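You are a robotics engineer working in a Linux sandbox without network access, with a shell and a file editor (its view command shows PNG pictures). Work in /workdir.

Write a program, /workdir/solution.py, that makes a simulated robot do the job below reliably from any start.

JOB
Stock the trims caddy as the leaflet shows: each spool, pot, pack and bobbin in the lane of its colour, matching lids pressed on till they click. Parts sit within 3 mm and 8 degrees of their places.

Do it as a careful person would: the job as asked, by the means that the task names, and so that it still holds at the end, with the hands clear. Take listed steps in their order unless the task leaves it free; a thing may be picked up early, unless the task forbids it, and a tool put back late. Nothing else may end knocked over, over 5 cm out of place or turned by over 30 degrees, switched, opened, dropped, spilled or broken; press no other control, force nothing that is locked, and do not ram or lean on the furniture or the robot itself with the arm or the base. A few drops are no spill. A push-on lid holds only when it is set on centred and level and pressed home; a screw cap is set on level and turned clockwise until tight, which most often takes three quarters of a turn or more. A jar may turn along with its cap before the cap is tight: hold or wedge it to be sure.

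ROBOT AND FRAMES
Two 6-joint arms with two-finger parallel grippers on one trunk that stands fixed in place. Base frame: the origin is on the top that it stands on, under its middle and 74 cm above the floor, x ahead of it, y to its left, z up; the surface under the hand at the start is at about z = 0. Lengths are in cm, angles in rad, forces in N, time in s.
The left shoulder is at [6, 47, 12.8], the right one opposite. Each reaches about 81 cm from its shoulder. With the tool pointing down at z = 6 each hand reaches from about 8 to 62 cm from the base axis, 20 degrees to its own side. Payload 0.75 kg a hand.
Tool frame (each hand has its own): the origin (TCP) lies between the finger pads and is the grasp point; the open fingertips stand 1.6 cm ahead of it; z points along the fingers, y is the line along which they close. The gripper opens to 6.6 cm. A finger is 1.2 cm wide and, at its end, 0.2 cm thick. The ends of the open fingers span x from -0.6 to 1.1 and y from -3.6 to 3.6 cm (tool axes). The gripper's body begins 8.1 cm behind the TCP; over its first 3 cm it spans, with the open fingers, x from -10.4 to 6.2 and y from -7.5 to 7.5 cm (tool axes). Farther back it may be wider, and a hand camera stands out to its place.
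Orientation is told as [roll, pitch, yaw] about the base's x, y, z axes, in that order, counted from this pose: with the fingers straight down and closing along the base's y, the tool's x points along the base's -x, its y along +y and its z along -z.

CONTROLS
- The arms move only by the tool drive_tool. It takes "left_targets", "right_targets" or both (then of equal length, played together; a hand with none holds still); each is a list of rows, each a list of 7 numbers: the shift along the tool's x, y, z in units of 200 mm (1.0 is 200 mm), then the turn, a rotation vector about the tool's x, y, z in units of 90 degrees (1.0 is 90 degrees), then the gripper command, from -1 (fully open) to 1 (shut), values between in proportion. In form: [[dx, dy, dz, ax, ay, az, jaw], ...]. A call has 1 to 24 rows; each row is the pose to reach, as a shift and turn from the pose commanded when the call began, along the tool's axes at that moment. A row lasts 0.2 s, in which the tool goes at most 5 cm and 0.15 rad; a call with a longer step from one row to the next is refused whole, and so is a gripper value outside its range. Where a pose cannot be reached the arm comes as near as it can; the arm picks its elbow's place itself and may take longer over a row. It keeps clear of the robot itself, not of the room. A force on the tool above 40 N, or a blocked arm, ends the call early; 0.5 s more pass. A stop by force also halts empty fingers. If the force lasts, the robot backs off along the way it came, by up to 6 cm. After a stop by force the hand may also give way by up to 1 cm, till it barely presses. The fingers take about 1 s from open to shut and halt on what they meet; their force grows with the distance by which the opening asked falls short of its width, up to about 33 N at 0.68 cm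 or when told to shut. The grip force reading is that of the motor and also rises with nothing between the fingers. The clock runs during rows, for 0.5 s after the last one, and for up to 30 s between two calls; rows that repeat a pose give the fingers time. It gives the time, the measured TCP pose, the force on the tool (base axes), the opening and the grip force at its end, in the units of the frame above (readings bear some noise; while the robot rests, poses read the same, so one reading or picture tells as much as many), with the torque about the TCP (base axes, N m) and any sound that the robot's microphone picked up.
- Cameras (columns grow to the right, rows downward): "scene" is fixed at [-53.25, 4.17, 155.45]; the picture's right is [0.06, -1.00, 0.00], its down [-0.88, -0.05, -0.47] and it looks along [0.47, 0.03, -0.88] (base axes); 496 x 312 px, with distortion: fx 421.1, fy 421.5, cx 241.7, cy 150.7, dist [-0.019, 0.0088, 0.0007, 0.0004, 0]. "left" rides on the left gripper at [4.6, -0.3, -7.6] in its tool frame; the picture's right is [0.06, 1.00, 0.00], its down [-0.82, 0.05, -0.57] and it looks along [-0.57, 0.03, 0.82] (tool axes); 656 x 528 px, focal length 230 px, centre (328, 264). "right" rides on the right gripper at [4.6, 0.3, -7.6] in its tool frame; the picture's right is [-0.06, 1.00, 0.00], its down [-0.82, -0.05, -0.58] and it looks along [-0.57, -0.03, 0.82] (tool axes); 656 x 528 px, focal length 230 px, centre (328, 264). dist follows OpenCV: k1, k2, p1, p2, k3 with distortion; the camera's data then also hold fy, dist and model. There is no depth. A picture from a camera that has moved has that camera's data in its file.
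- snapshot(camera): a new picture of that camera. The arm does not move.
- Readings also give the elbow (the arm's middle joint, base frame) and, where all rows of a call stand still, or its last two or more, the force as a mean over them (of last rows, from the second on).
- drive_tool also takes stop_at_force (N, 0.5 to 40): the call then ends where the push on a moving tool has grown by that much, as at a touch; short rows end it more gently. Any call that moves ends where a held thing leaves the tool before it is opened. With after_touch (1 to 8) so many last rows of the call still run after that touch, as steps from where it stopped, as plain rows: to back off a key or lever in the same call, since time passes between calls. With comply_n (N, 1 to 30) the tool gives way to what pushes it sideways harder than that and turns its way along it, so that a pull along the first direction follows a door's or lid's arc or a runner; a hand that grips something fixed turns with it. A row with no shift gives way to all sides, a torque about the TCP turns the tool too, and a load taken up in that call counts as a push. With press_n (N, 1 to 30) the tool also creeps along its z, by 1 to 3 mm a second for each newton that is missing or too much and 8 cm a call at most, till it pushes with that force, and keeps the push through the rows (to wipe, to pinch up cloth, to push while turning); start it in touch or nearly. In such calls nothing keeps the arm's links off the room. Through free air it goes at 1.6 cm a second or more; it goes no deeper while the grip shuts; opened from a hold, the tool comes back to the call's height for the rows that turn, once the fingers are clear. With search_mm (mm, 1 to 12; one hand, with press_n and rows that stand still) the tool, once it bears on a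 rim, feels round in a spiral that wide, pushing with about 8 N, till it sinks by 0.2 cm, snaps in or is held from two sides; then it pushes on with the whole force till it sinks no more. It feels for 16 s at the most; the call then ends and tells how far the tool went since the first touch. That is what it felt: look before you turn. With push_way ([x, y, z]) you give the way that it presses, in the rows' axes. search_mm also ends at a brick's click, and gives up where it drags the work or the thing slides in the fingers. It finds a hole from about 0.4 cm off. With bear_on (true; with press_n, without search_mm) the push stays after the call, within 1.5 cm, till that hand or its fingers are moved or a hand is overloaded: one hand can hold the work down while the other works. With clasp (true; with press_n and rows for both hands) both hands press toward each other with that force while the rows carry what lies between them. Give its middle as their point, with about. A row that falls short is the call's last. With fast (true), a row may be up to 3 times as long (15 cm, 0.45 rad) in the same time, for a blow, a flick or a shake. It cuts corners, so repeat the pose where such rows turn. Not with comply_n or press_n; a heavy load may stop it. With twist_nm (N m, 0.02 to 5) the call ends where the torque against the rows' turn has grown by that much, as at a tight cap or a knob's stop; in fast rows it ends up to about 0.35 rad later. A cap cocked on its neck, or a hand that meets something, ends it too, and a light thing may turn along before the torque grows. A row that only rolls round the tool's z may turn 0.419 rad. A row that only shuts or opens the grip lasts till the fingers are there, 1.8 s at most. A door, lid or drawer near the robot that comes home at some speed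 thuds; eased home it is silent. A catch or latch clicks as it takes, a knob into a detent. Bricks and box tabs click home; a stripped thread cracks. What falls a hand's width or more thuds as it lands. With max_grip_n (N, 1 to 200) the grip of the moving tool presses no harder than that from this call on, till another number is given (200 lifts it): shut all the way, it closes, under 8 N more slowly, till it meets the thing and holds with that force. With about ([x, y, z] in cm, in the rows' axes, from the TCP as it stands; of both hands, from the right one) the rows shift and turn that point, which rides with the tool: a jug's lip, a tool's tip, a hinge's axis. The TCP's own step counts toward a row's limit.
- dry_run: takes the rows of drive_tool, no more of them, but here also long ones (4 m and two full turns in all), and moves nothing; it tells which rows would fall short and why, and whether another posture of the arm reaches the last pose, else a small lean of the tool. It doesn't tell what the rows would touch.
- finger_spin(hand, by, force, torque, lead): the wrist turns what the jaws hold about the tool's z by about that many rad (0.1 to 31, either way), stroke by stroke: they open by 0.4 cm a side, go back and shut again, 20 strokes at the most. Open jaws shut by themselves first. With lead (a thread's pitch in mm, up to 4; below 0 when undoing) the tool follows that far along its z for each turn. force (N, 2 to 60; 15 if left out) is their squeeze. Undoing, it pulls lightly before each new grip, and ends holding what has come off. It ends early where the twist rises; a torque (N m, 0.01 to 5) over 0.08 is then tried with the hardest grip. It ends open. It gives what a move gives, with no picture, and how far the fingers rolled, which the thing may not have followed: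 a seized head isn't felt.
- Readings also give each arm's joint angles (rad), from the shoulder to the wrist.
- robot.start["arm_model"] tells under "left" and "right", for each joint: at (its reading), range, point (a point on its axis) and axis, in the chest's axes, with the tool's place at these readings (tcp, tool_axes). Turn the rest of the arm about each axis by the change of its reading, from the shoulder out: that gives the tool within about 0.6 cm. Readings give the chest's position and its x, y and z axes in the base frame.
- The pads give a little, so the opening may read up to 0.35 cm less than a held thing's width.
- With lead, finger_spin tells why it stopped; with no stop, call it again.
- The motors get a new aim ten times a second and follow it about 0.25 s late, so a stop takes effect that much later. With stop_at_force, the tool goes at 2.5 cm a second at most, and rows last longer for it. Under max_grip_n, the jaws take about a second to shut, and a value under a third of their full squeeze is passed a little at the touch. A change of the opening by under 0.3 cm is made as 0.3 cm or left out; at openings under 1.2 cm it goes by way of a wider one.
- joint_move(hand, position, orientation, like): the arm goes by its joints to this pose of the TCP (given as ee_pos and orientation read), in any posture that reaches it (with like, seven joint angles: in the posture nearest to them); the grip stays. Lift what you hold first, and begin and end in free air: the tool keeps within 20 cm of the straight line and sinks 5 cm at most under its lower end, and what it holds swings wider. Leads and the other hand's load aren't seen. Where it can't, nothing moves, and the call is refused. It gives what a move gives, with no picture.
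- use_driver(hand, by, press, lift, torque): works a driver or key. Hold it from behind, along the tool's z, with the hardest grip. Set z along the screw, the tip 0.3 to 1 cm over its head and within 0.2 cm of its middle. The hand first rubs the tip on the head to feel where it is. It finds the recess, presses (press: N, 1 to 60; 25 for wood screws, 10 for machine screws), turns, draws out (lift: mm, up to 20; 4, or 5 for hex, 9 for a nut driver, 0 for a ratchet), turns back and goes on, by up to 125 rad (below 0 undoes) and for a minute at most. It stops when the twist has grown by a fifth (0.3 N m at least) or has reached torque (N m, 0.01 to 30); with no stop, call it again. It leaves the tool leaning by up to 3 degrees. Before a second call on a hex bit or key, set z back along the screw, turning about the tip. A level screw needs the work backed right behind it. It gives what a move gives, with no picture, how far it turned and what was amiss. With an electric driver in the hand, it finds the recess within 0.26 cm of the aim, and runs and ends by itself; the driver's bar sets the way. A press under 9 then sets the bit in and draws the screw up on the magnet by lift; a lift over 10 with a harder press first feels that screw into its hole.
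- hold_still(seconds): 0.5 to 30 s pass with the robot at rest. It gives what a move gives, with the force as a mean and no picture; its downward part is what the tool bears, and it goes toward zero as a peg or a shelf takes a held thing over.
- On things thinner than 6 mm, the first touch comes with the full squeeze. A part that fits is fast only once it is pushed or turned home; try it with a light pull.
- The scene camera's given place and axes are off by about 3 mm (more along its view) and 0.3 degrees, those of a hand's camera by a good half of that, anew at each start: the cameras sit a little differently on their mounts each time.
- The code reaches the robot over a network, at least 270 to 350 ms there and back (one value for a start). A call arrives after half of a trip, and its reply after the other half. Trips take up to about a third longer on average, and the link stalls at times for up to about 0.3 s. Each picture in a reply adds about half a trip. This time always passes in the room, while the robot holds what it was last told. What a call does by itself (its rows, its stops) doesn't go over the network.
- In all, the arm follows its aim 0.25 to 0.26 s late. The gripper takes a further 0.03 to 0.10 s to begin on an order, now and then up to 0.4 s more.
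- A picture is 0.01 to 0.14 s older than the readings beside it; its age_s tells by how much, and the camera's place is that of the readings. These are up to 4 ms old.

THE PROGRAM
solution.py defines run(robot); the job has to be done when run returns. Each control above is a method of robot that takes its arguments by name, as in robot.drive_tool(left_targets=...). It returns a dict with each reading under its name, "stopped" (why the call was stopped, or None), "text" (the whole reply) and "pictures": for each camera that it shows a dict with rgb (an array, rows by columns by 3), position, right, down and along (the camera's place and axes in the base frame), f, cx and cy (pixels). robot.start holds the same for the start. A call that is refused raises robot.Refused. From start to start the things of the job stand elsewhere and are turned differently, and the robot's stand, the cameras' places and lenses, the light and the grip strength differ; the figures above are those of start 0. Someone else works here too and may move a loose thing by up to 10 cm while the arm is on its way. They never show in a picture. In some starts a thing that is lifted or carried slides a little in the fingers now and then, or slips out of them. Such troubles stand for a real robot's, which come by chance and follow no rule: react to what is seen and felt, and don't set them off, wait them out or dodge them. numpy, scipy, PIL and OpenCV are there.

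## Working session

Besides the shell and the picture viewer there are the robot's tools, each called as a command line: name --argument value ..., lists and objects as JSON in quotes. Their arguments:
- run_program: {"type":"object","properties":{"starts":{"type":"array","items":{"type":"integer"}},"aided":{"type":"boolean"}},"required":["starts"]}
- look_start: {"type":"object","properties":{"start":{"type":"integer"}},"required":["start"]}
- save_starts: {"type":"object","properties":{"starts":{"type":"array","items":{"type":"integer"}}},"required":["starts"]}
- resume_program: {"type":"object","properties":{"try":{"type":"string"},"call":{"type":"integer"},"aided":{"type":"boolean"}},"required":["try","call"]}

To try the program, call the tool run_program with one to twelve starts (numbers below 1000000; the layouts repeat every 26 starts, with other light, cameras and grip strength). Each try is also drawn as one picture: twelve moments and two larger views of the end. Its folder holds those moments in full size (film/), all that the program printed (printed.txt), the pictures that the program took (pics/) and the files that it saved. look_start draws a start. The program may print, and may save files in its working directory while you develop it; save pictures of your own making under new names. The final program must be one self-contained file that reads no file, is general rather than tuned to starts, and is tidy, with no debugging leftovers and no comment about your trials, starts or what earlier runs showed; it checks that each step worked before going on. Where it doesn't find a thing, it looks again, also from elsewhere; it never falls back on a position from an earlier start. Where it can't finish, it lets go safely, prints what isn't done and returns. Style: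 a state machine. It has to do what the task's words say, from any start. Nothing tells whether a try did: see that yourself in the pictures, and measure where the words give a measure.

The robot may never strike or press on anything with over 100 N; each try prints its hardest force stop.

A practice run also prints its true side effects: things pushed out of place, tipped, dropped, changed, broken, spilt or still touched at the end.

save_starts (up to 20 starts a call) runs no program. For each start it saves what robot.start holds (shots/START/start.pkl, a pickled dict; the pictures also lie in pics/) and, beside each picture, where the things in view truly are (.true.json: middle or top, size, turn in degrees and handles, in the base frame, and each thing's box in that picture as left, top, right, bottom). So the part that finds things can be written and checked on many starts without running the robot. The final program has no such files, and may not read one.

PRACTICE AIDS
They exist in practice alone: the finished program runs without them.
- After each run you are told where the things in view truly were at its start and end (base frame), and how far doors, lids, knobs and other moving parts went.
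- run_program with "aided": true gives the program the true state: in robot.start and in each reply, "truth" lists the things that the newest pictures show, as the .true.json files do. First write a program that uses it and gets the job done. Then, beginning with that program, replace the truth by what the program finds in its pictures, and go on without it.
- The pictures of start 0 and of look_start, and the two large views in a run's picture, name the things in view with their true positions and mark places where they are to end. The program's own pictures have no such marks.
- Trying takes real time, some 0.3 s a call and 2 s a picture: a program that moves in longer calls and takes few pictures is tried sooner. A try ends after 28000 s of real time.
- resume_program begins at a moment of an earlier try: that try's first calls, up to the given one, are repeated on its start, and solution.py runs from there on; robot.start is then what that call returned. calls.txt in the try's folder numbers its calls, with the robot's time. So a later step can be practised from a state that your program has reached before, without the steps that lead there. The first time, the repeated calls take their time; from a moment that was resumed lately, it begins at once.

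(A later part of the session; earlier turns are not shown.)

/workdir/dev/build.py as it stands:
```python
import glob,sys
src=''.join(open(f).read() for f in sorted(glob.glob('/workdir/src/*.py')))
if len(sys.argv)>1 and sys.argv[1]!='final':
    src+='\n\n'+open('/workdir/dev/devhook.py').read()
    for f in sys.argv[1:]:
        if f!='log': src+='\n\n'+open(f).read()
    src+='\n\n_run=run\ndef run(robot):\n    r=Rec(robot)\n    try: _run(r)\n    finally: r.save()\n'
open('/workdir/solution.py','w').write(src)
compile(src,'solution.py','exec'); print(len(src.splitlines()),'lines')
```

```bash
cd /workdir; mkdir -p bak; cp -r src bak/src_v1; python dev/build.py log
```

```text
1981 lines
```

run_program --starts '[2,13]' --aided true

```text
start 2: the program ran to its end; ended at 1170 s after 622 calls; force stops 0; side effects: none; picture: runs/014_start2/film.png
truly, at the start (base frame, cm): trims caddy middle [27.4, 1.6, 2.9], turned -80.0 degrees; black trims spool middle [43.2, 32.5, 3.7], turned -158.0 degrees; black ring pot middle [47.7, -34.2, 2.5], turned -56.0 degrees; black hook tape pack middle [37.3, 35.8, 2.9], turned -72.0 degrees; black plastic bobbin middle [13.8, -27.6, 0.5], turned 54.0 degrees; pink trims spool middle [38.7, 19.7, 3.7], turned -78.0 degrees; pink ring pot middle [44.0, -20.8, 2.5], turned 90.0 degrees; pink hook tape pack middle [24.3, 26.6, 2.9], turned 67.0 degrees; pink plastic bobbin middle [27.3, -17.7, 1.3], turned -133.0 degrees; white trims spool middle [47.8, 22.7, 3.7], turned 35.0 degrees; white ring pot middle [29.7, -23.1, 2.5], turned 9.0 degrees; white hook tape pack middle [27.6, 37.8, 2.9], turned -121.0 degrees; black pot lid middle [35.5, -28.0, 1.3], turned 90.0 degrees; pink pot lid middle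 [32.0, -35.2, 1.3], turned -162.0 degrees; white pot lid middle [38.1, -17.5, 1.3], turned -79.0 degrees; pot board middle [35.5, -28.0, 0.4], turned -90.0 degrees
truly, at the end (base frame, cm): trims caddy middle [27.4, 1.7, 2.9], turned -80.0 degrees; black trims spool middle [33.3, 11.2, 4.7], turned 165.0 degrees; black hook tape pack middle [21.5, 8.9, 3.9], turned -79.0 degrees; black plastic bobbin middle [17.7, 8.4, 2.3], turned 5.0 degrees; pink trims spool middle [34.7, 3.0, 4.7], turned -86.0 degrees; pink ring pot middle [28.2, 1.9, 3.5], turned 115.0 degrees; pink hook tape pack middle [22.9, 0.9, 3.9], turned 101.0 degrees; pink plastic bobbin middle [19.1, 0.3, 2.3], turned 175.0 degrees; white trims spool middle [36.2, -5.0, 4.7], turned 1.0 degrees; white ring pot middle [29.7, -6.1, 3.5], turned 31.0 degrees; white hook tape pack middle [24.3, -7.2, 3.9], turned 100.0 degrees; white plastic bobbin middle [20.6, -7.8, 2.3], turned -23.0 degrees; black pot lid middle [26.8, 10.0, 4.9], turned -76.0 degrees; pink pot lid middle [28.2, 1.9, 4.9], turned -121.0 degrees; white pot lid middle [29.7, -6.1, 4.9], turned -55.0 degrees; pink sleep shorts middle [33.9, 56.0, 3.2], its own corners (two of the hem, then the upper outer ends) [[37.9, 60.8, 0.1], [26.9, 58.9, 0.1], [25.2, 61.1, 2.5], [38.2, 65.1, 0.5]], the middle of its top edge [25.4, 56.8, 4.5], 19% lying open
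white pot: it is not where it was
black pack: it does not show in its place
The caddy is stocked.

start 13: the program ran to its end; ended at 1112 s after 591 calls; force stops 0; side effects: none; picture: runs/014_start13/film.png
truly, at the start (base frame, cm): trims caddy middle [24.7, 0.2, 2.9], turned -159.0 degrees; black trims spool middle [34.3, 34.6, 3.7], turned 43.0 degrees; black hook tape pack middle [47.7, 29.9, 2.9], turned 66.0 degrees; black plastic bobbin middle [23.8, -38.1, 1.3], turned 48.0 degrees; pink trims spool middle [43.6, 19.5, 3.7], turned -84.0 degrees; pink ring pot middle [42.6, -20.3, 2.5], turned 93.0 degrees; pink hook tape pack middle [31.2, 27.6, 2.9], turned -11.0 degrees; pink plastic bobbin middle [21.6, -24.3, 1.3], turned 170.0 degrees; white trims spool middle [48.0, 36.4, 3.7], turned -114.0 degrees; white ring pot middle [39.8, -27.0, 2.5], turned 3.0 degrees; white hook tape pack middle [28.3, 36.4, 2.9], turned -85.0 degrees; white plastic bobbin middle [17.3, -36.3, 0.5], turned 105.0 degrees; black pot lid middle [33.6, -28.8, 1.3], turned 47.0 degrees; pink pot lid middle [39.2, -38.3, 1.3], turned -98.0 degrees; white pot lid middle [33.1, -21.4, 1.3], turned -19.0 degrees; pot board middle [34.5, -27.9, 0.4], turned -87.0 degrees
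truly, at the end (base frame, cm): trims caddy middle [24.8, 0.2, 2.9], turned -160.0 degrees; black trims spool middle [35.1, -4.0, 4.7], turned 18.0 degrees; black ring pot middle [32.8, 2.4, 3.5], turned -17.0 degrees; black hook tape pack middle [30.9, 7.3, 3.9], turned 20.0 degrees; black plastic bobbin middle [29.7, 10.9, 2.3], turned -19.0 degrees; pink trims spool middle [27.5, -6.8, 4.7], turned -122.0 degrees; pink ring pot middle [25.1, -0.5, 3.5], turned 127.0 degrees; pink hook tape pack middle [23.3, 4.5, 3.9], turned 20.0 degrees; pink plastic bobbin middle [21.9, 8.0, 2.3], turned -156.0 degrees; white trims spool middle [19.8, -9.7, 4.7], turned 174.0 degrees; white ring pot middle [17.4, -3.3, 3.5], turned 39.0 degrees; white hook tape pack middle [15.5, 1.6, 3.9], turned -160.0 degrees; white plastic bobbin middle [14.2, 5.3, 2.3], turned 155.0 degrees; black pot lid middle [32.8, 2.4, 4.9], turned 73.0 degrees; pink pot lid middle [25.1, -0.5, 4.9], turned -49.0 degrees; white pot lid middle [17.4, -3.3, 4.9], turned 2.0 degrees
black lid: it does not go in
white lid: it does not show in its place
The caddy is stocked.
```

View /workdir/runs/014_start2/film.png

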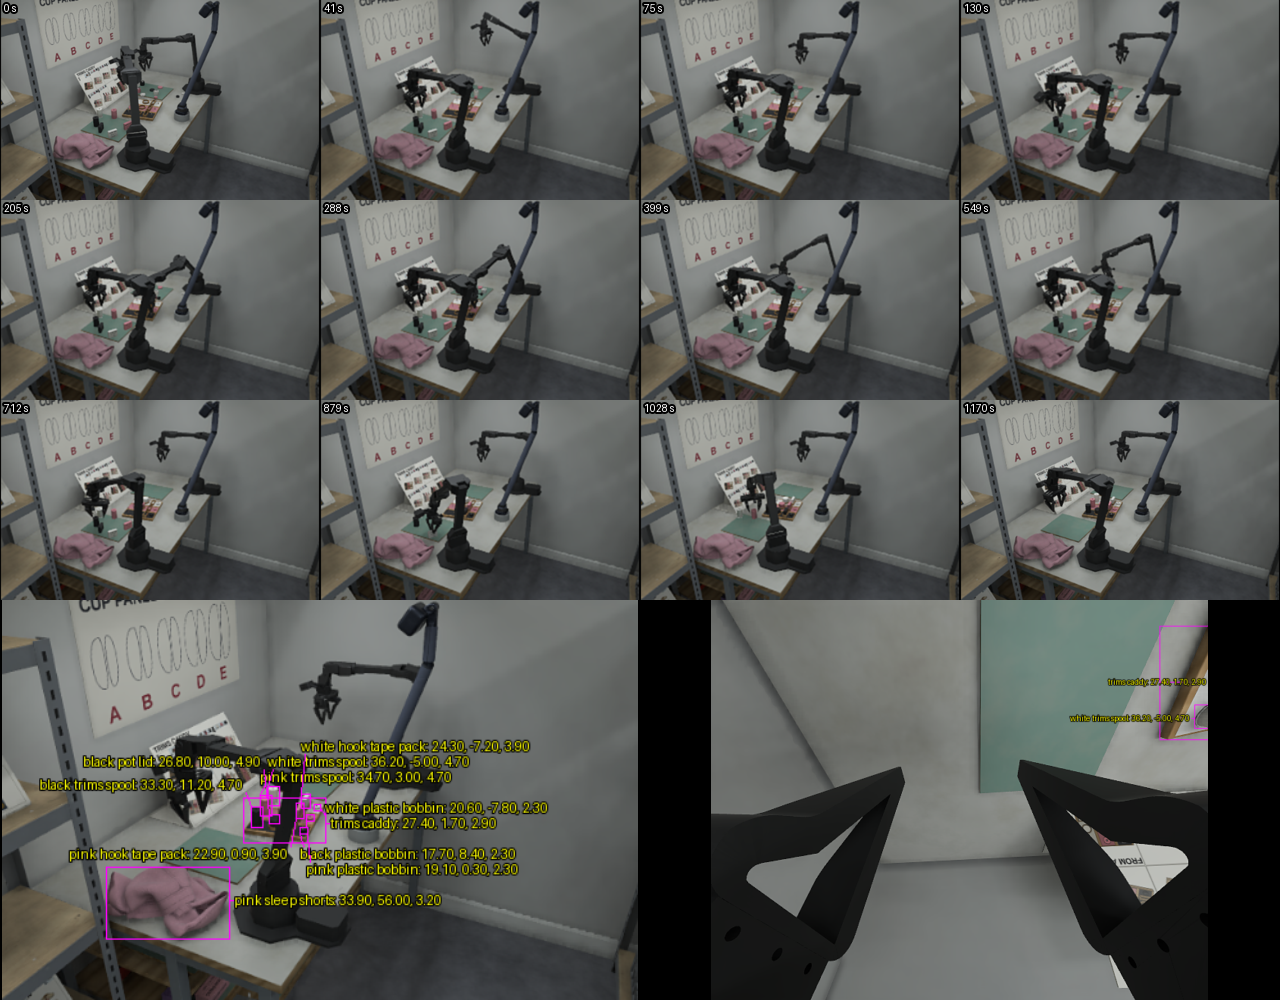

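```bash
cd /workdir; wc runs/014_start2/trace.txt; head -230 runs/014_start2/trace.txt | cut -c1-170
```

```text
  660  7464 39546 runs/014_start2/trace.txt
[0 0s] wake  
[6 9s] survey  
   mount [ 4.68  0.21 -7.31]
   Caddy #8 0.68/745 [-2.1  1.  -6.5  2.9 -0.4 -0.5]
   Caddy #10 0.70/707 [-0.5 -4.7  0.9 -0.5  0.2  0. ]
   Caddy #12 0.70/755 [ 1.4 -1.5 -0.8 -0.2  0.3  0. ]
   Caddy #14 0.73/643 [0.5 0.1 0.1 0.2 0.  0. ]
   Caddy #16 0.68/731 [-0.4  0.6  0.4  0.2 -0.  -0. ]
   Caddy #18 0.62/570 [-1.   1.   0.5  0.1 -0.  -0.3]
   Caddy #22 0.62/171 [-1.5  2.1  2.   0.   0.2  0.1]
   Caddy #26 0.68/431 [-1.1  0.1 -0.2  0.2  0.2  0.1]
   Caddy #28 0.70/66 [-0.3 -0.1  0.4  0.1 -0.  -0. ]
   Caddy #30 0.00/0 [0. 0. 0. 0. 0. 0.]
   Caddy #32 0.00/0 [0. 0. 0. 0. 0. 0.]
   Caddy #34 0.00/0 [0. 0. 0. 0. 0. 0.]
   Caddy #36 0.49/610 [-1.2  1.8  0.8  0.2  0.2 -0.2]
   Board #16 0.00/0 [0. 0. 0. 0. 0. 0.]
   Board #18 0.68/145 [ 1.1 -1.1 -0.1 -0.1  0.1  0.2]
   Board #22 0.73/159 [ 0.8 -0.1  0.9 -0.   0.2  0.2]
   Board #26 0.66/121 [ 1.  -0.5  0.4  0.  -0.   0.2]
   Board #28 0.62/95 [ 1.  -0.2  0.4  0.1 -0.   0.1]
   Board #30 0.69/79 [ 1.  -0.4  0.2  0.   0.   0.2]
   Board #32 0.61/85 [-0.1 -0.4  0.2 -0.   0.   0.3]
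   Board #34 0.71/91 [ 0.6 -0.6  0.6  0.1 -0.   0.3]
   Board #36 0.62/150 [ 0.8 -0.2  0.5  0.1  0.1  0.2]
   mount [ 4.57 -0.43 -7.33]
   Caddy #39 0.69/691 [-0.1 -1.2 -0.1 -0.9 -1.4  0.6]
   Caddy #41 0.73/602 [ 1.4 -0.4  1.  -0.   0.3 -0. ]
   Caddy #43 0.69/686 [1.  2.4 0.3 0.  0.2 0.3]
   Caddy #45 0.71/474 [ 0.3 -0.2 -0.3  0.2  0.2 -0.1]
   Caddy #47 0.63/750 [ 0.5  0.   0.5 -0.  -0.   0.1]
   Caddy #49 0.61/655 [ 0.5  0.2  2.  -0.1  0.5  0.1]
   Caddy #53 0.65/177 [ 2.8 -0.7  0.7  0.1  0.3  0. ]
   Caddy #57 0.67/368 [ 1.1 -0.2  0.1  0.2  0.1  0.1]
   Caddy #59 0.00/0 [0. 0. 0. 0. 0. 0.]
   Caddy #61 0.00/0 [0. 0. 0. 0. 0. 0.]
   Caddy #63 0.00/0 [0. 0. 0. 0. 0. 0.]
   Caddy #65 0.00/0 [0. 0. 0. 0. 0. 0.]
   Caddy #67 0.53/464 [ 1.8  0.5  1.1 -0.  -0.1  0.1]
   Board #47 0.00/0 [0. 0. 0. 0. 0. 0.]
   Board #49 0.68/147 [ 0.9 -0.4  1.  -0.1 -0.1 -0.5]
   Board #53 0.69/160 [-0.4  0.2  1.1 -0.  -0.  -0.5]
   Board #57 0.55/118 [ 0.3  0.3  0.8  0.  -0.  -0.4]
   Board #59 0.67/87 [-0.5  1.   0.4  0.1  0.1 -0.4]
   Board #61 0.65/74 [-0.4  0.3  0.1  0.1 -0.  -0.5]
   Board #63 0.65/80 [-0.5  0.2 -0.1  0.  -0.  -0.4]
   Board #65 0.75/89 [-0.3  0.1  0.2  0.   0.  -0.5]
   Board #67 0.65/141 [ 0.2  0.3  0.5  0.  -0.  -0.4]
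   found black spool 0.87 [42.71 32.81  3.71] 0 true at [43.2, 32.5, 3.7]|0
   found black pack 0.84 [36.88 36.18  2.76] 0 true at [37.3, 35.8, 2.9]|0
   found black lid 0.85 [ 35.03 -28.01   1.29] 1 true at [35.5, -28.0, 1.3]|0
   found black pot 0.68 [ 47.35 -34.21   2.31] 1 true at [47.7, -34.2, 2.5]|0
   found black bobbin 0.91 [ 13.3  -27.56   0.34] 1 true at [13.8, -27.6, 0.5]|0
   found pink spool 0.81 [38.28 19.99  3.71] 0 true at [38.7, 19.7, 3.7]|0
   found pink pack 0.81 [23.77 26.96  2.83] 0 true at [24.3, 26.6, 2.9]|0
   found pink lid 0.74 [ 31.5  -35.2    1.31] 1 true at [32.0, -35.2, 1.3]|0
   found pink bobbin 0.82 [ 26.8  -17.65   1.32] 1 true at [27.3, -17.7, 1.3]|0
   found pink pot 0.73 [ 43.6  -20.75   2.37] 1 true at [44.0, -20.8, 2.5]|0
   found white lid 0.77 [ 37.63 -17.46   1.38] 1 true at [38.1, -17.5, 1.3]|0
   found white pot 0.77 [ 29.21 -23.06   2.36] 1 true at [29.7, -23.1, 2.5]|0
   found white spool 0.82 [47.32 22.98  3.77] 0 true at [47.8, 22.7, 3.7]|0
   found white pack 0.73 [27.08 38.18  2.9 ] 0 true at [27.6, 37.8, 2.9]|0
   found white bobbin 0.90 [ 11.25 -33.79   0.48] 0 true at [11.8, -33.8, 0.5]|0
[67 136s] choose  
[67 136s] approach black bobbin true at [13.8, -27.6, 0.5]|0
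   plan right cost 1.9 lean 0 grip [0.29 0.   1.4 ] 0 rest None
   Caddy #70 0.46/784 [-0.2  0.2  1.8 -0.   0.1  0.5]
   track #70 0.92/95 [ 1.2  0.5  1.4 -0.1 -0.2  0.1]
   track #72 0.92/190 [-0.5 -0.4  0.5  0.1 -0.2  0. ]
[72 157s] grasp  
      slide #74 z 1.93 [-0.6 -0.4 -0.2] [-0.2  0.3  2.4] gap 4.1
   held #78 0.82/63 [ 0.4 -0.   0.4 -0.1  0.1 -0. ] true at [13.8, -27.6, 6.2]|1
[78 167s] carry  
   held #80 0.74/64 [ 0.4 -0.2 -0.4  0.1  0.1 -0. ] true seat [0.1 0.3 6.9]|1
   Caddy #80 0.66/503 [ 1.5  0.3 -0.4 -0.   0.3 -0.6]
[80 172s] insert  
   held #82 0.68/64 [ 0.1  0.  -0.3  0.1  0.2  0. ] true seat [-0.1  0.   3.5]|0
   Caddy #82 0.63/386 [ 0.2 -0.2  0.5  0.   0.2  0. ]
      slide #83 z 6.99 [ 0.7  0.  -1.4] [ 2.2 11.7 -0.3] gap 2.5
      slide #84 z 6.34 [ 0.5 -0.2 -1.6] [0.5 1.  1.6] gap 2.5
      slide #85 z 5.69 [0.5 0.2 4.5] [0.9 2.3 1.8] gap 2.5
      slide #86 z 4.94 [0.2 1.1 3.3] [0.5 1.5 1.4] gap 2.5
      slide #87 z 4.49 [0.2 1.  7.5] [ 0.8 -1.4 10.4] gap 2.5
   held #90 0.65/64 [-0.  -0.   0.2 -0.  -0.1 -0. ] true seat [-0.  -0.1  3.9]|0
   Caddy #90 0.63/399 [-0.2  0.4  0.3 -0.   0.2  0.1]
      slide #91 z 6.96 [-0.4 -1.2 -3.7] [ -2.4 -10.   -1.3] gap 2.5
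      slide #92 z 6.31 [0.6 2.1 3.3] [2.5 9.9 0.6] gap 2.5
      slide #93 z 5.66 [-0.1 -1.2 -5. ] [ 3.1 13.2 -0.3] gap 2.5
      slide #94 z 4.91 [ 0.3 -0.5  1.9] [0.6 0.7 1.5] gap 2.5
   held #97 0.68/64 [-0.1 -0.   0.1  0.1 -0.1 -0. ] true seat [-0.2 -0.1  4.1]|1
   Caddy #97 0.62/404 [ 0.2 -0.4  0.3  0.   0.2 -0.1]
      slide #98 z 6.95 [ 0.5 -1.2 -3.9] [1.3 8.9 0.2] gap 2.5
      slide #99 z 6.30 [-0.5 -2.  -3.1] [-1.  -9.5 -1.3] gap 2.5
      slide #100 z 5.65 [0.5 1.2 3.5] [0.  1.  1.6] gap 2.5
      slide #101 z 4.90 [0.5 0.1 3.1] [ 0.9  1.6 10.5] gap 2.5
      slide #102 z 4.45 [ 0.7 -0.1  7.3] [-0.8 -2.8 11.8] gap 2.5
   #103 drive_tool stopped in row 5 (right hand): it sank and bears again, or is held from two sides; the commanded pose is now the measured one None
      press 4 {'search_mm': 3} [17.33  8.47  3.73] [-0.9 -1.3 -0.2]
      slide #104 z 3.65 [ 0.9 -0.1  0.8] [ 0.9 -1.5  7.3] gap 2.5
[104 219s] release  true seat [ 0.1 -0.   0. ]|0
   Caddy #108 0.64/495 [-0.2  0.1  0.1 -0.   0.3 -0. ]
   seated? black bobbin #108 0.66/96 [-0.5 -0.3 -1.   0.5  0.4 -0. ] true seat [ 0.1 -0.   0. ]|0
>>> black bobbin: in place
[108 224s] choose  true seat [ 0.1 -0.   0. ]|0
[108 224s] approach pink bobbin true at [27.3, -17.7, 1.3]|0
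   plan right cost 1.7 lean 0 grip [0.29 0.   1.4 ] 0 rest None
   Caddy #111 0.58/706 [-2.8  0.1  0.6  0.2  0.3  0.2]
   track #111 0.83/95 [ 0.1  0.2  0.2 -0.2  0.3  0. ]
   track #113 0.84/190 [-0.2 -0.3  0.6  0.3  0.2  0. ]
[113 232s] grasp  
      slide #115 z 2.80 [0.9 1.3 0.8] [0.1 1.1 2.2] gap 4.1
      slide #116 z 2.80 [-0.3  0.7  0.7] [ 2.5  4.2 -1.1] gap 4.1
      slide #117 z 2.80 [-0.1 -0.2  0.5] [-3.1 -2.7  0.3] gap 4.1
   held #121 0.76/64 [ 0.8 -0.   0.8  0.2  0.  -0. ] true at [27.3, -17.9, 6.8]|0
[121 245s] carry  
   held #123 0.74/64 [ 0.1 -0.1 -0.2  0.2  0.1 -0. ] true seat [-0.1 -0.   7.5]|1
   Caddy #123 0.63/397 [ 2.2  0.1 -0.  -0.   0.1 -0.1]
[123 249s] insert  
   held #125 0.75/64 [-0.   0.   0.4 -0.  -0.7  0. ] true seat [-0.2  0.1  4. ]|1
   Caddy #125 0.61/366 [-0.4 -0.1  0.6  0.   0.1 -0. ]
      slide #126 z 6.91 [ 1.5 -1.2 -1.3] [-0.4 -2.8 -0.1] gap 2.48
      slide #127 z 6.26 [1.  0.6 0.3] [0.5 0.5 2.7] gap 2.45
      slide #128 z 5.61 [0.5 0.1 0.6] [0.2 0.8 1.2] gap 2.45
      slide #129 z 4.86 [1.1 1.2 3.8] [ 0.   0.5 13.8] gap 2.45
      slide #130 z 4.41 [1.5 2.2 8.3] [ 1.8 -0.3 18.2] gap 2.45
   held #133 0.77/63 [-0.  -0.   0.1 -0.  -0.3  0. ] true seat [-0.3  0.1  4.1]|1
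   Caddy #133 0.61/366 [0.1 0.1 0.3 0.  0.1 0. ]
      slide #134 z 6.86 [ 0.2 -0.6 -1.5] [-0.3 -2.8  0.5] gap 2.45
      slide #135 z 6.21 [0.5 1.  1.9] [0.1 0.8 1.3] gap 2.45
      slide #136 z 5.56 [ 0.3  0.5 -0. ] [-0.7  0.7  3.2] gap 2.45
      slide #137 z 4.81 [0.4 0.4 4.3] [-0.7 -1.1  9.8] gap 2.45
      slide #138 z 4.36 [0.4 1.6 8.8] [ 0.1 -0.8 15.6] gap 2.45
   held #141 0.72/63 [-0.1 -0.   0.2 -0.1 -0.9  0. ] true seat [-0.3  0.   3.9]|1
   Caddy #141 0.60/363 [-0.2 -0.2  0.6  0.1  0.1 -0. ]
      slide #142 z 6.86 [-0.5 -0.  -1.4] [-0.1 -0.7  0.8] gap 2.45
      slide #143 z 6.21 [ 0.5 -0.6 -0.3] [ 0.1 -1.1  1.1] gap 2.45
      slide #144 z 5.56 [ 0.   0.4 -0.2] [0.3 0.  1.7] gap 2.45
      slide #145 z 4.81 [0.5 1.1 4. ] [ 0.8  2.6 11.4] gap 2.45
      slide #146 z 4.36 [0.9 2.2 8.6] [ 0.7 -1.1 17.6] gap 2.45
   #147 drive_tool stopped in row 5 (right hand): it sank and bears again, or is held from two sides; the commanded pose is now the measured one None
      press 4 {'search_mm': 3} [18.84  0.36  3.71] [ 0.7  1.6 -0.5]
      slide #148 z 3.56 [ 0.  -2.3  1.6] [-2.7 -9.5  2.4] gap 2.45
[148 300s] release  true seat [ 0. -0.  0.]|1
   Caddy #152 0.63/477 [0.4 0.  0.2 0.  0.1 0. ]
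   seated? pink bobbin #152 0.74/94 [-0.4 -0.6 -0.3  1.3  0.1 -0. ] true seat [-0.1 -0.   0. ]|0
>>> pink bobbin: in place
[152 306s] choose  true seat [-0.1 -0.   0. ]|0
[152 306s] approach white bobbin true at [11.8, -33.8, 0.5]|0
   plan right cost 2.2 lean 10 grip [0.51 0.   1.33] 10 rest None
   Caddy #155 0.52/445 [-0.9  1.2  1.1  0.   0.2  0.3]
   track #155 0.97/82 [ 0.6 -0.2  0.3 -0.1  0.1  0. ]
   track #157 0.95/156 [-0.1  0.   0.2  1.2 -0.1  0. ]
[157 314s] grasp  
      slide #159 z 1.85 [-0.2  0.5 -0.2] [0.2 0.5 2.6] gap 4.05
   held #163 0.73/70 [-0.1 -0.   0.1 -0.1 -0.5  0. ] true at [11.7, -33.8, 6.1]|1
[163 324s] carry  
   held #165 0.71/69 [-0.2 -0.1  1.2  0.  -0.4  0. ] true seat [0.2 0.3 7.1]|1
   Caddy #165 0.65/389 [ 1.1 -1.3  0.2  0.1 -0.  -0.4]
[165 327s] insert  
   held #167 0.67/68 [ 0.1  0.3 -0.   0.2 -1.5 -0. ] true seat [-0.2  0.5  3.9]|0
   Caddy #167 0.63/328 [-0.4  0.1  0.5  0.1  0.   0.1]
      slide #168 z 6.69 [-1.8  0.5 -1. ] [-2.4 -4.9 -0.6] gap 2.48
      slide #169 z 6.04 [-0.1  0.3 -0.2] [0.5 0.6 1.4] gap 2.48
      slide #170 z 5.39 [-0.3  0.8  1.1] [0.7 0.4 1.8] gap 2.48
      slide #171 z 4.64 [-0.4  0.7  4.8] [-0.2 -1.9 12.5] gap 2.48
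      slide #172 z 4.19 [0.6 2.  8.8] [-1.1 -2.5 22.3] gap 2.48
   held #175 0.70/67 [ 0.1  0.  -0.3  0.1  0.  -0. ] true seat [-0.1  0.3  3.9]|3
   Caddy #175 0.61/313 [-0.2 -0.1  0.8  0.1  0.1 -0. ]
      slide #176 z 6.75 [-0.5 -0.2 -0.7] [0.5 0.9 2.1] gap 2.48
      slide #177 z 6.10 [ 0.3 -0.3 -1.5] [ 1.1 -0.3  0.8] gap 2.48
      slide #178 z 5.45 [0.6 0.1 0.6] [1.  0.8 2.5] gap 2.48
      slide #179 z 4.70 [ 0.5 -0.   3.7] [ 0.9 -1.9 10. ] gap 2.48
      slide #180 z 4.25 [1.2 0.4 7.5] [-0.5 -5.3 19.4] gap 2.48
   held #183 0.66/68 [ 0.2  0.   0.2  0.4  1.5 -0. ] true seat [-0.2  0.2  3.8]|8
   Caddy #183 0.63/302 [0.1 0.1 0.5 0.1 0.1 0. ]
      slide #184 z 6.71 [-0.3  0.7 -1.2] [1.4 2.  1.6] gap 2.45
      slide #185 z 6.06 [-0.9  0.2 -0.4] [-0.7  1.   2. ] gap 2.45
      slide #186 z 5.41 [0.8 0.1 0. ] [1.6 1.2 2. ] gap 2.45
      slide #187 z 4.66 [0.7 0.5 3.4] [ 1.3  0.9 13. ] gap 2.45
      slide #188 z 4.21 [1.8 0.1 6.5] [-1.  -6.7 19. ] gap 2.42
   #189 drive_tool stopped in row 5 (right hand): it sank and bears again, or is held from two sides; the commanded pose is now the measured one None
      press 4 {'search_mm': 3} [20.68 -7.71  4.31] [0.9 0.2 2.8]
      slide #190 z 3.41 [-1.7 -0.7  4.8] [-1.7 -8.3 13.2] gap 2.4
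[190 381s] release  true seat [-0.   0.   0.5]|7
   Caddy #194 0.65/439 [ 0.1 -0.2  0.5  0.1  0.1 -0. ]
   seated? white bobbin #194 0.84/84 [-0.2 -0.5 -0.5  1.  -0.9 -0. ] true seat [-0.1 -0.   0. ]|0
>>> white bobbin: in place
[194 386s] choose  true seat [-0.1 -0.   0. ]|0
[194 386s] approach black pot true at [47.7, -34.2, 2.5]|0
   plan right cost 0.9 lean 10 grip [0.06 0.   1.73] 10 rest None
   Caddy #197 0.00/0 [0. 0. 0. 0. 0. 0.]
   track #197 0.71/192 [-1.1  0.7 -0.2  0.1 -0.3 -0. ]
   track #199 0.70/382 [ 0.  -0.   0.   0.2 -0.3 -0. ]
[199 394s] grasp  
      slide #201 z 4.02 [-0.5  0.4 -0.6] [-3.  -2.2  0.8] gap 5.4
      slide #202 z 4.02 [0.3 0.8 0.9] [ 0.9  0.8 -2.7] gap 5.4
      slide #203 z 4.02 [-1.3 -1.2 -1.6] [-1.6  0.   0.9] gap 5.4
      slide #204 z 4.02 [0.7 0.4 0.8] [ 0.2  0.2 -3. ] gap 5.4
      slide #205 z 4.02 [-1.9 -0.4 -0.5] [1.3 0.9 1.4] gap 5.4
   held #209 0.62/138 [ 0.1 -0.1  0.7 -0.2 -0.4 -0. ] true at [47.8, -34.2, 8.1]|0
[209 414s] carry  
   held #211 0.53/138 [-0.1  0.   0.1  0.2  0.1  0. ] true seat [ 0.3 -0.   7.8]|0
   Caddy #211 0.69/352 [-0.3 -0.3  0.2  0.   0.1  0. ]
[211 420s] insert  
   held #213 0.54/137 [-0.  -0.   0.   0.2  0.1 -0. ] true seat [-0.1  0.4  3.4]|1
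   Caddy #213 0.68/290 [ 0.4 -0.2  0.9  0.1  0.  -0. ]
      slide #214 z 7.84 [  1.   -0.7 -12.9] [ 4.7 12.2 -0.4] gap 3.85
      slide #215 z 7.19 [ 0.9 -0.7 -1.2] [ 3.   9.4 -0.2] gap 3.85
      slide #216 z 6.54 [1.1 0.2 3.1] [ 2.8 11.2  0.5] gap 3.85
      slide #217 z 5.79 [ 0.1 -0.4 -4.2] [2.  6.8 1. ] gap 3.85
      slide #218 z 5.04 [-0.2 -0.3  5.9] [-2.6 -9.1 -1.6] gap 3.85
[218 433s] release  true seat [0.2 0.  0.6]|0
   Caddy #222 0.64/432 [-0.2 -0.   0.3  0.1  0.1 -0. ]
   seated? black pot #222 0.64/191 [ 1.2 -0.9  1.3  0.2 -3.3 -0. ] true seat [ 0.1 -0.1  0. ]|0
>>> black pot: in place
[222 439s] choose  true seat [ 0.1 -0.1  0. ]|0
[222 439s] approach pink pot true at [44.0, -20.8, 2.5]|0
   plan right cost 0.2 lean 0 grip [0.29 0.   1.7 ] 0 rest None
   Caddy #224 0.57/100 [-1.8 -0.7  0.   0.   0.   0.1]
   track #224 0.72/196 [-1.   0.   0.1 -0.8  0.  -0. ]
   track #226 0.70/387 [-0.1  0.   0.3 -0.5 -0.1  0. ]
[226 446s] grasp  
      slide #228 z 4.11 [-1.1  1.6  0. ] [0.7 0.2 1.8] gap 5.35
      slide #229 z 4.11 [-1.2 -0.  -0.5] [-5.2 -2.7  0. ] gap 5.35
      slide #230 z 4.11 [1.6 0.  1.1] [-0.6 -0.3 -3.6] gap 5.35
      slide #231 z 4.11 [1.2 0.1 0.6] [ 4.3  2.9 -1.1] gap 5.35
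      slide #232 z 4.11 [-0.6 -0.9 -1.3] [ 5.3  3.9 -1. ] gap 5.35
   held #236 0.62/134 [ 1.  -0.1  1.   0.  -0.7 -0. ] true at [43.9, -20.9, 7.8]|1
[236 462s] carry  
   held #238 0.61/134 [ 0.   0.  -0.2 -0.  -0.1  0. ] true seat [-0.   0.1  8. ]|1
```

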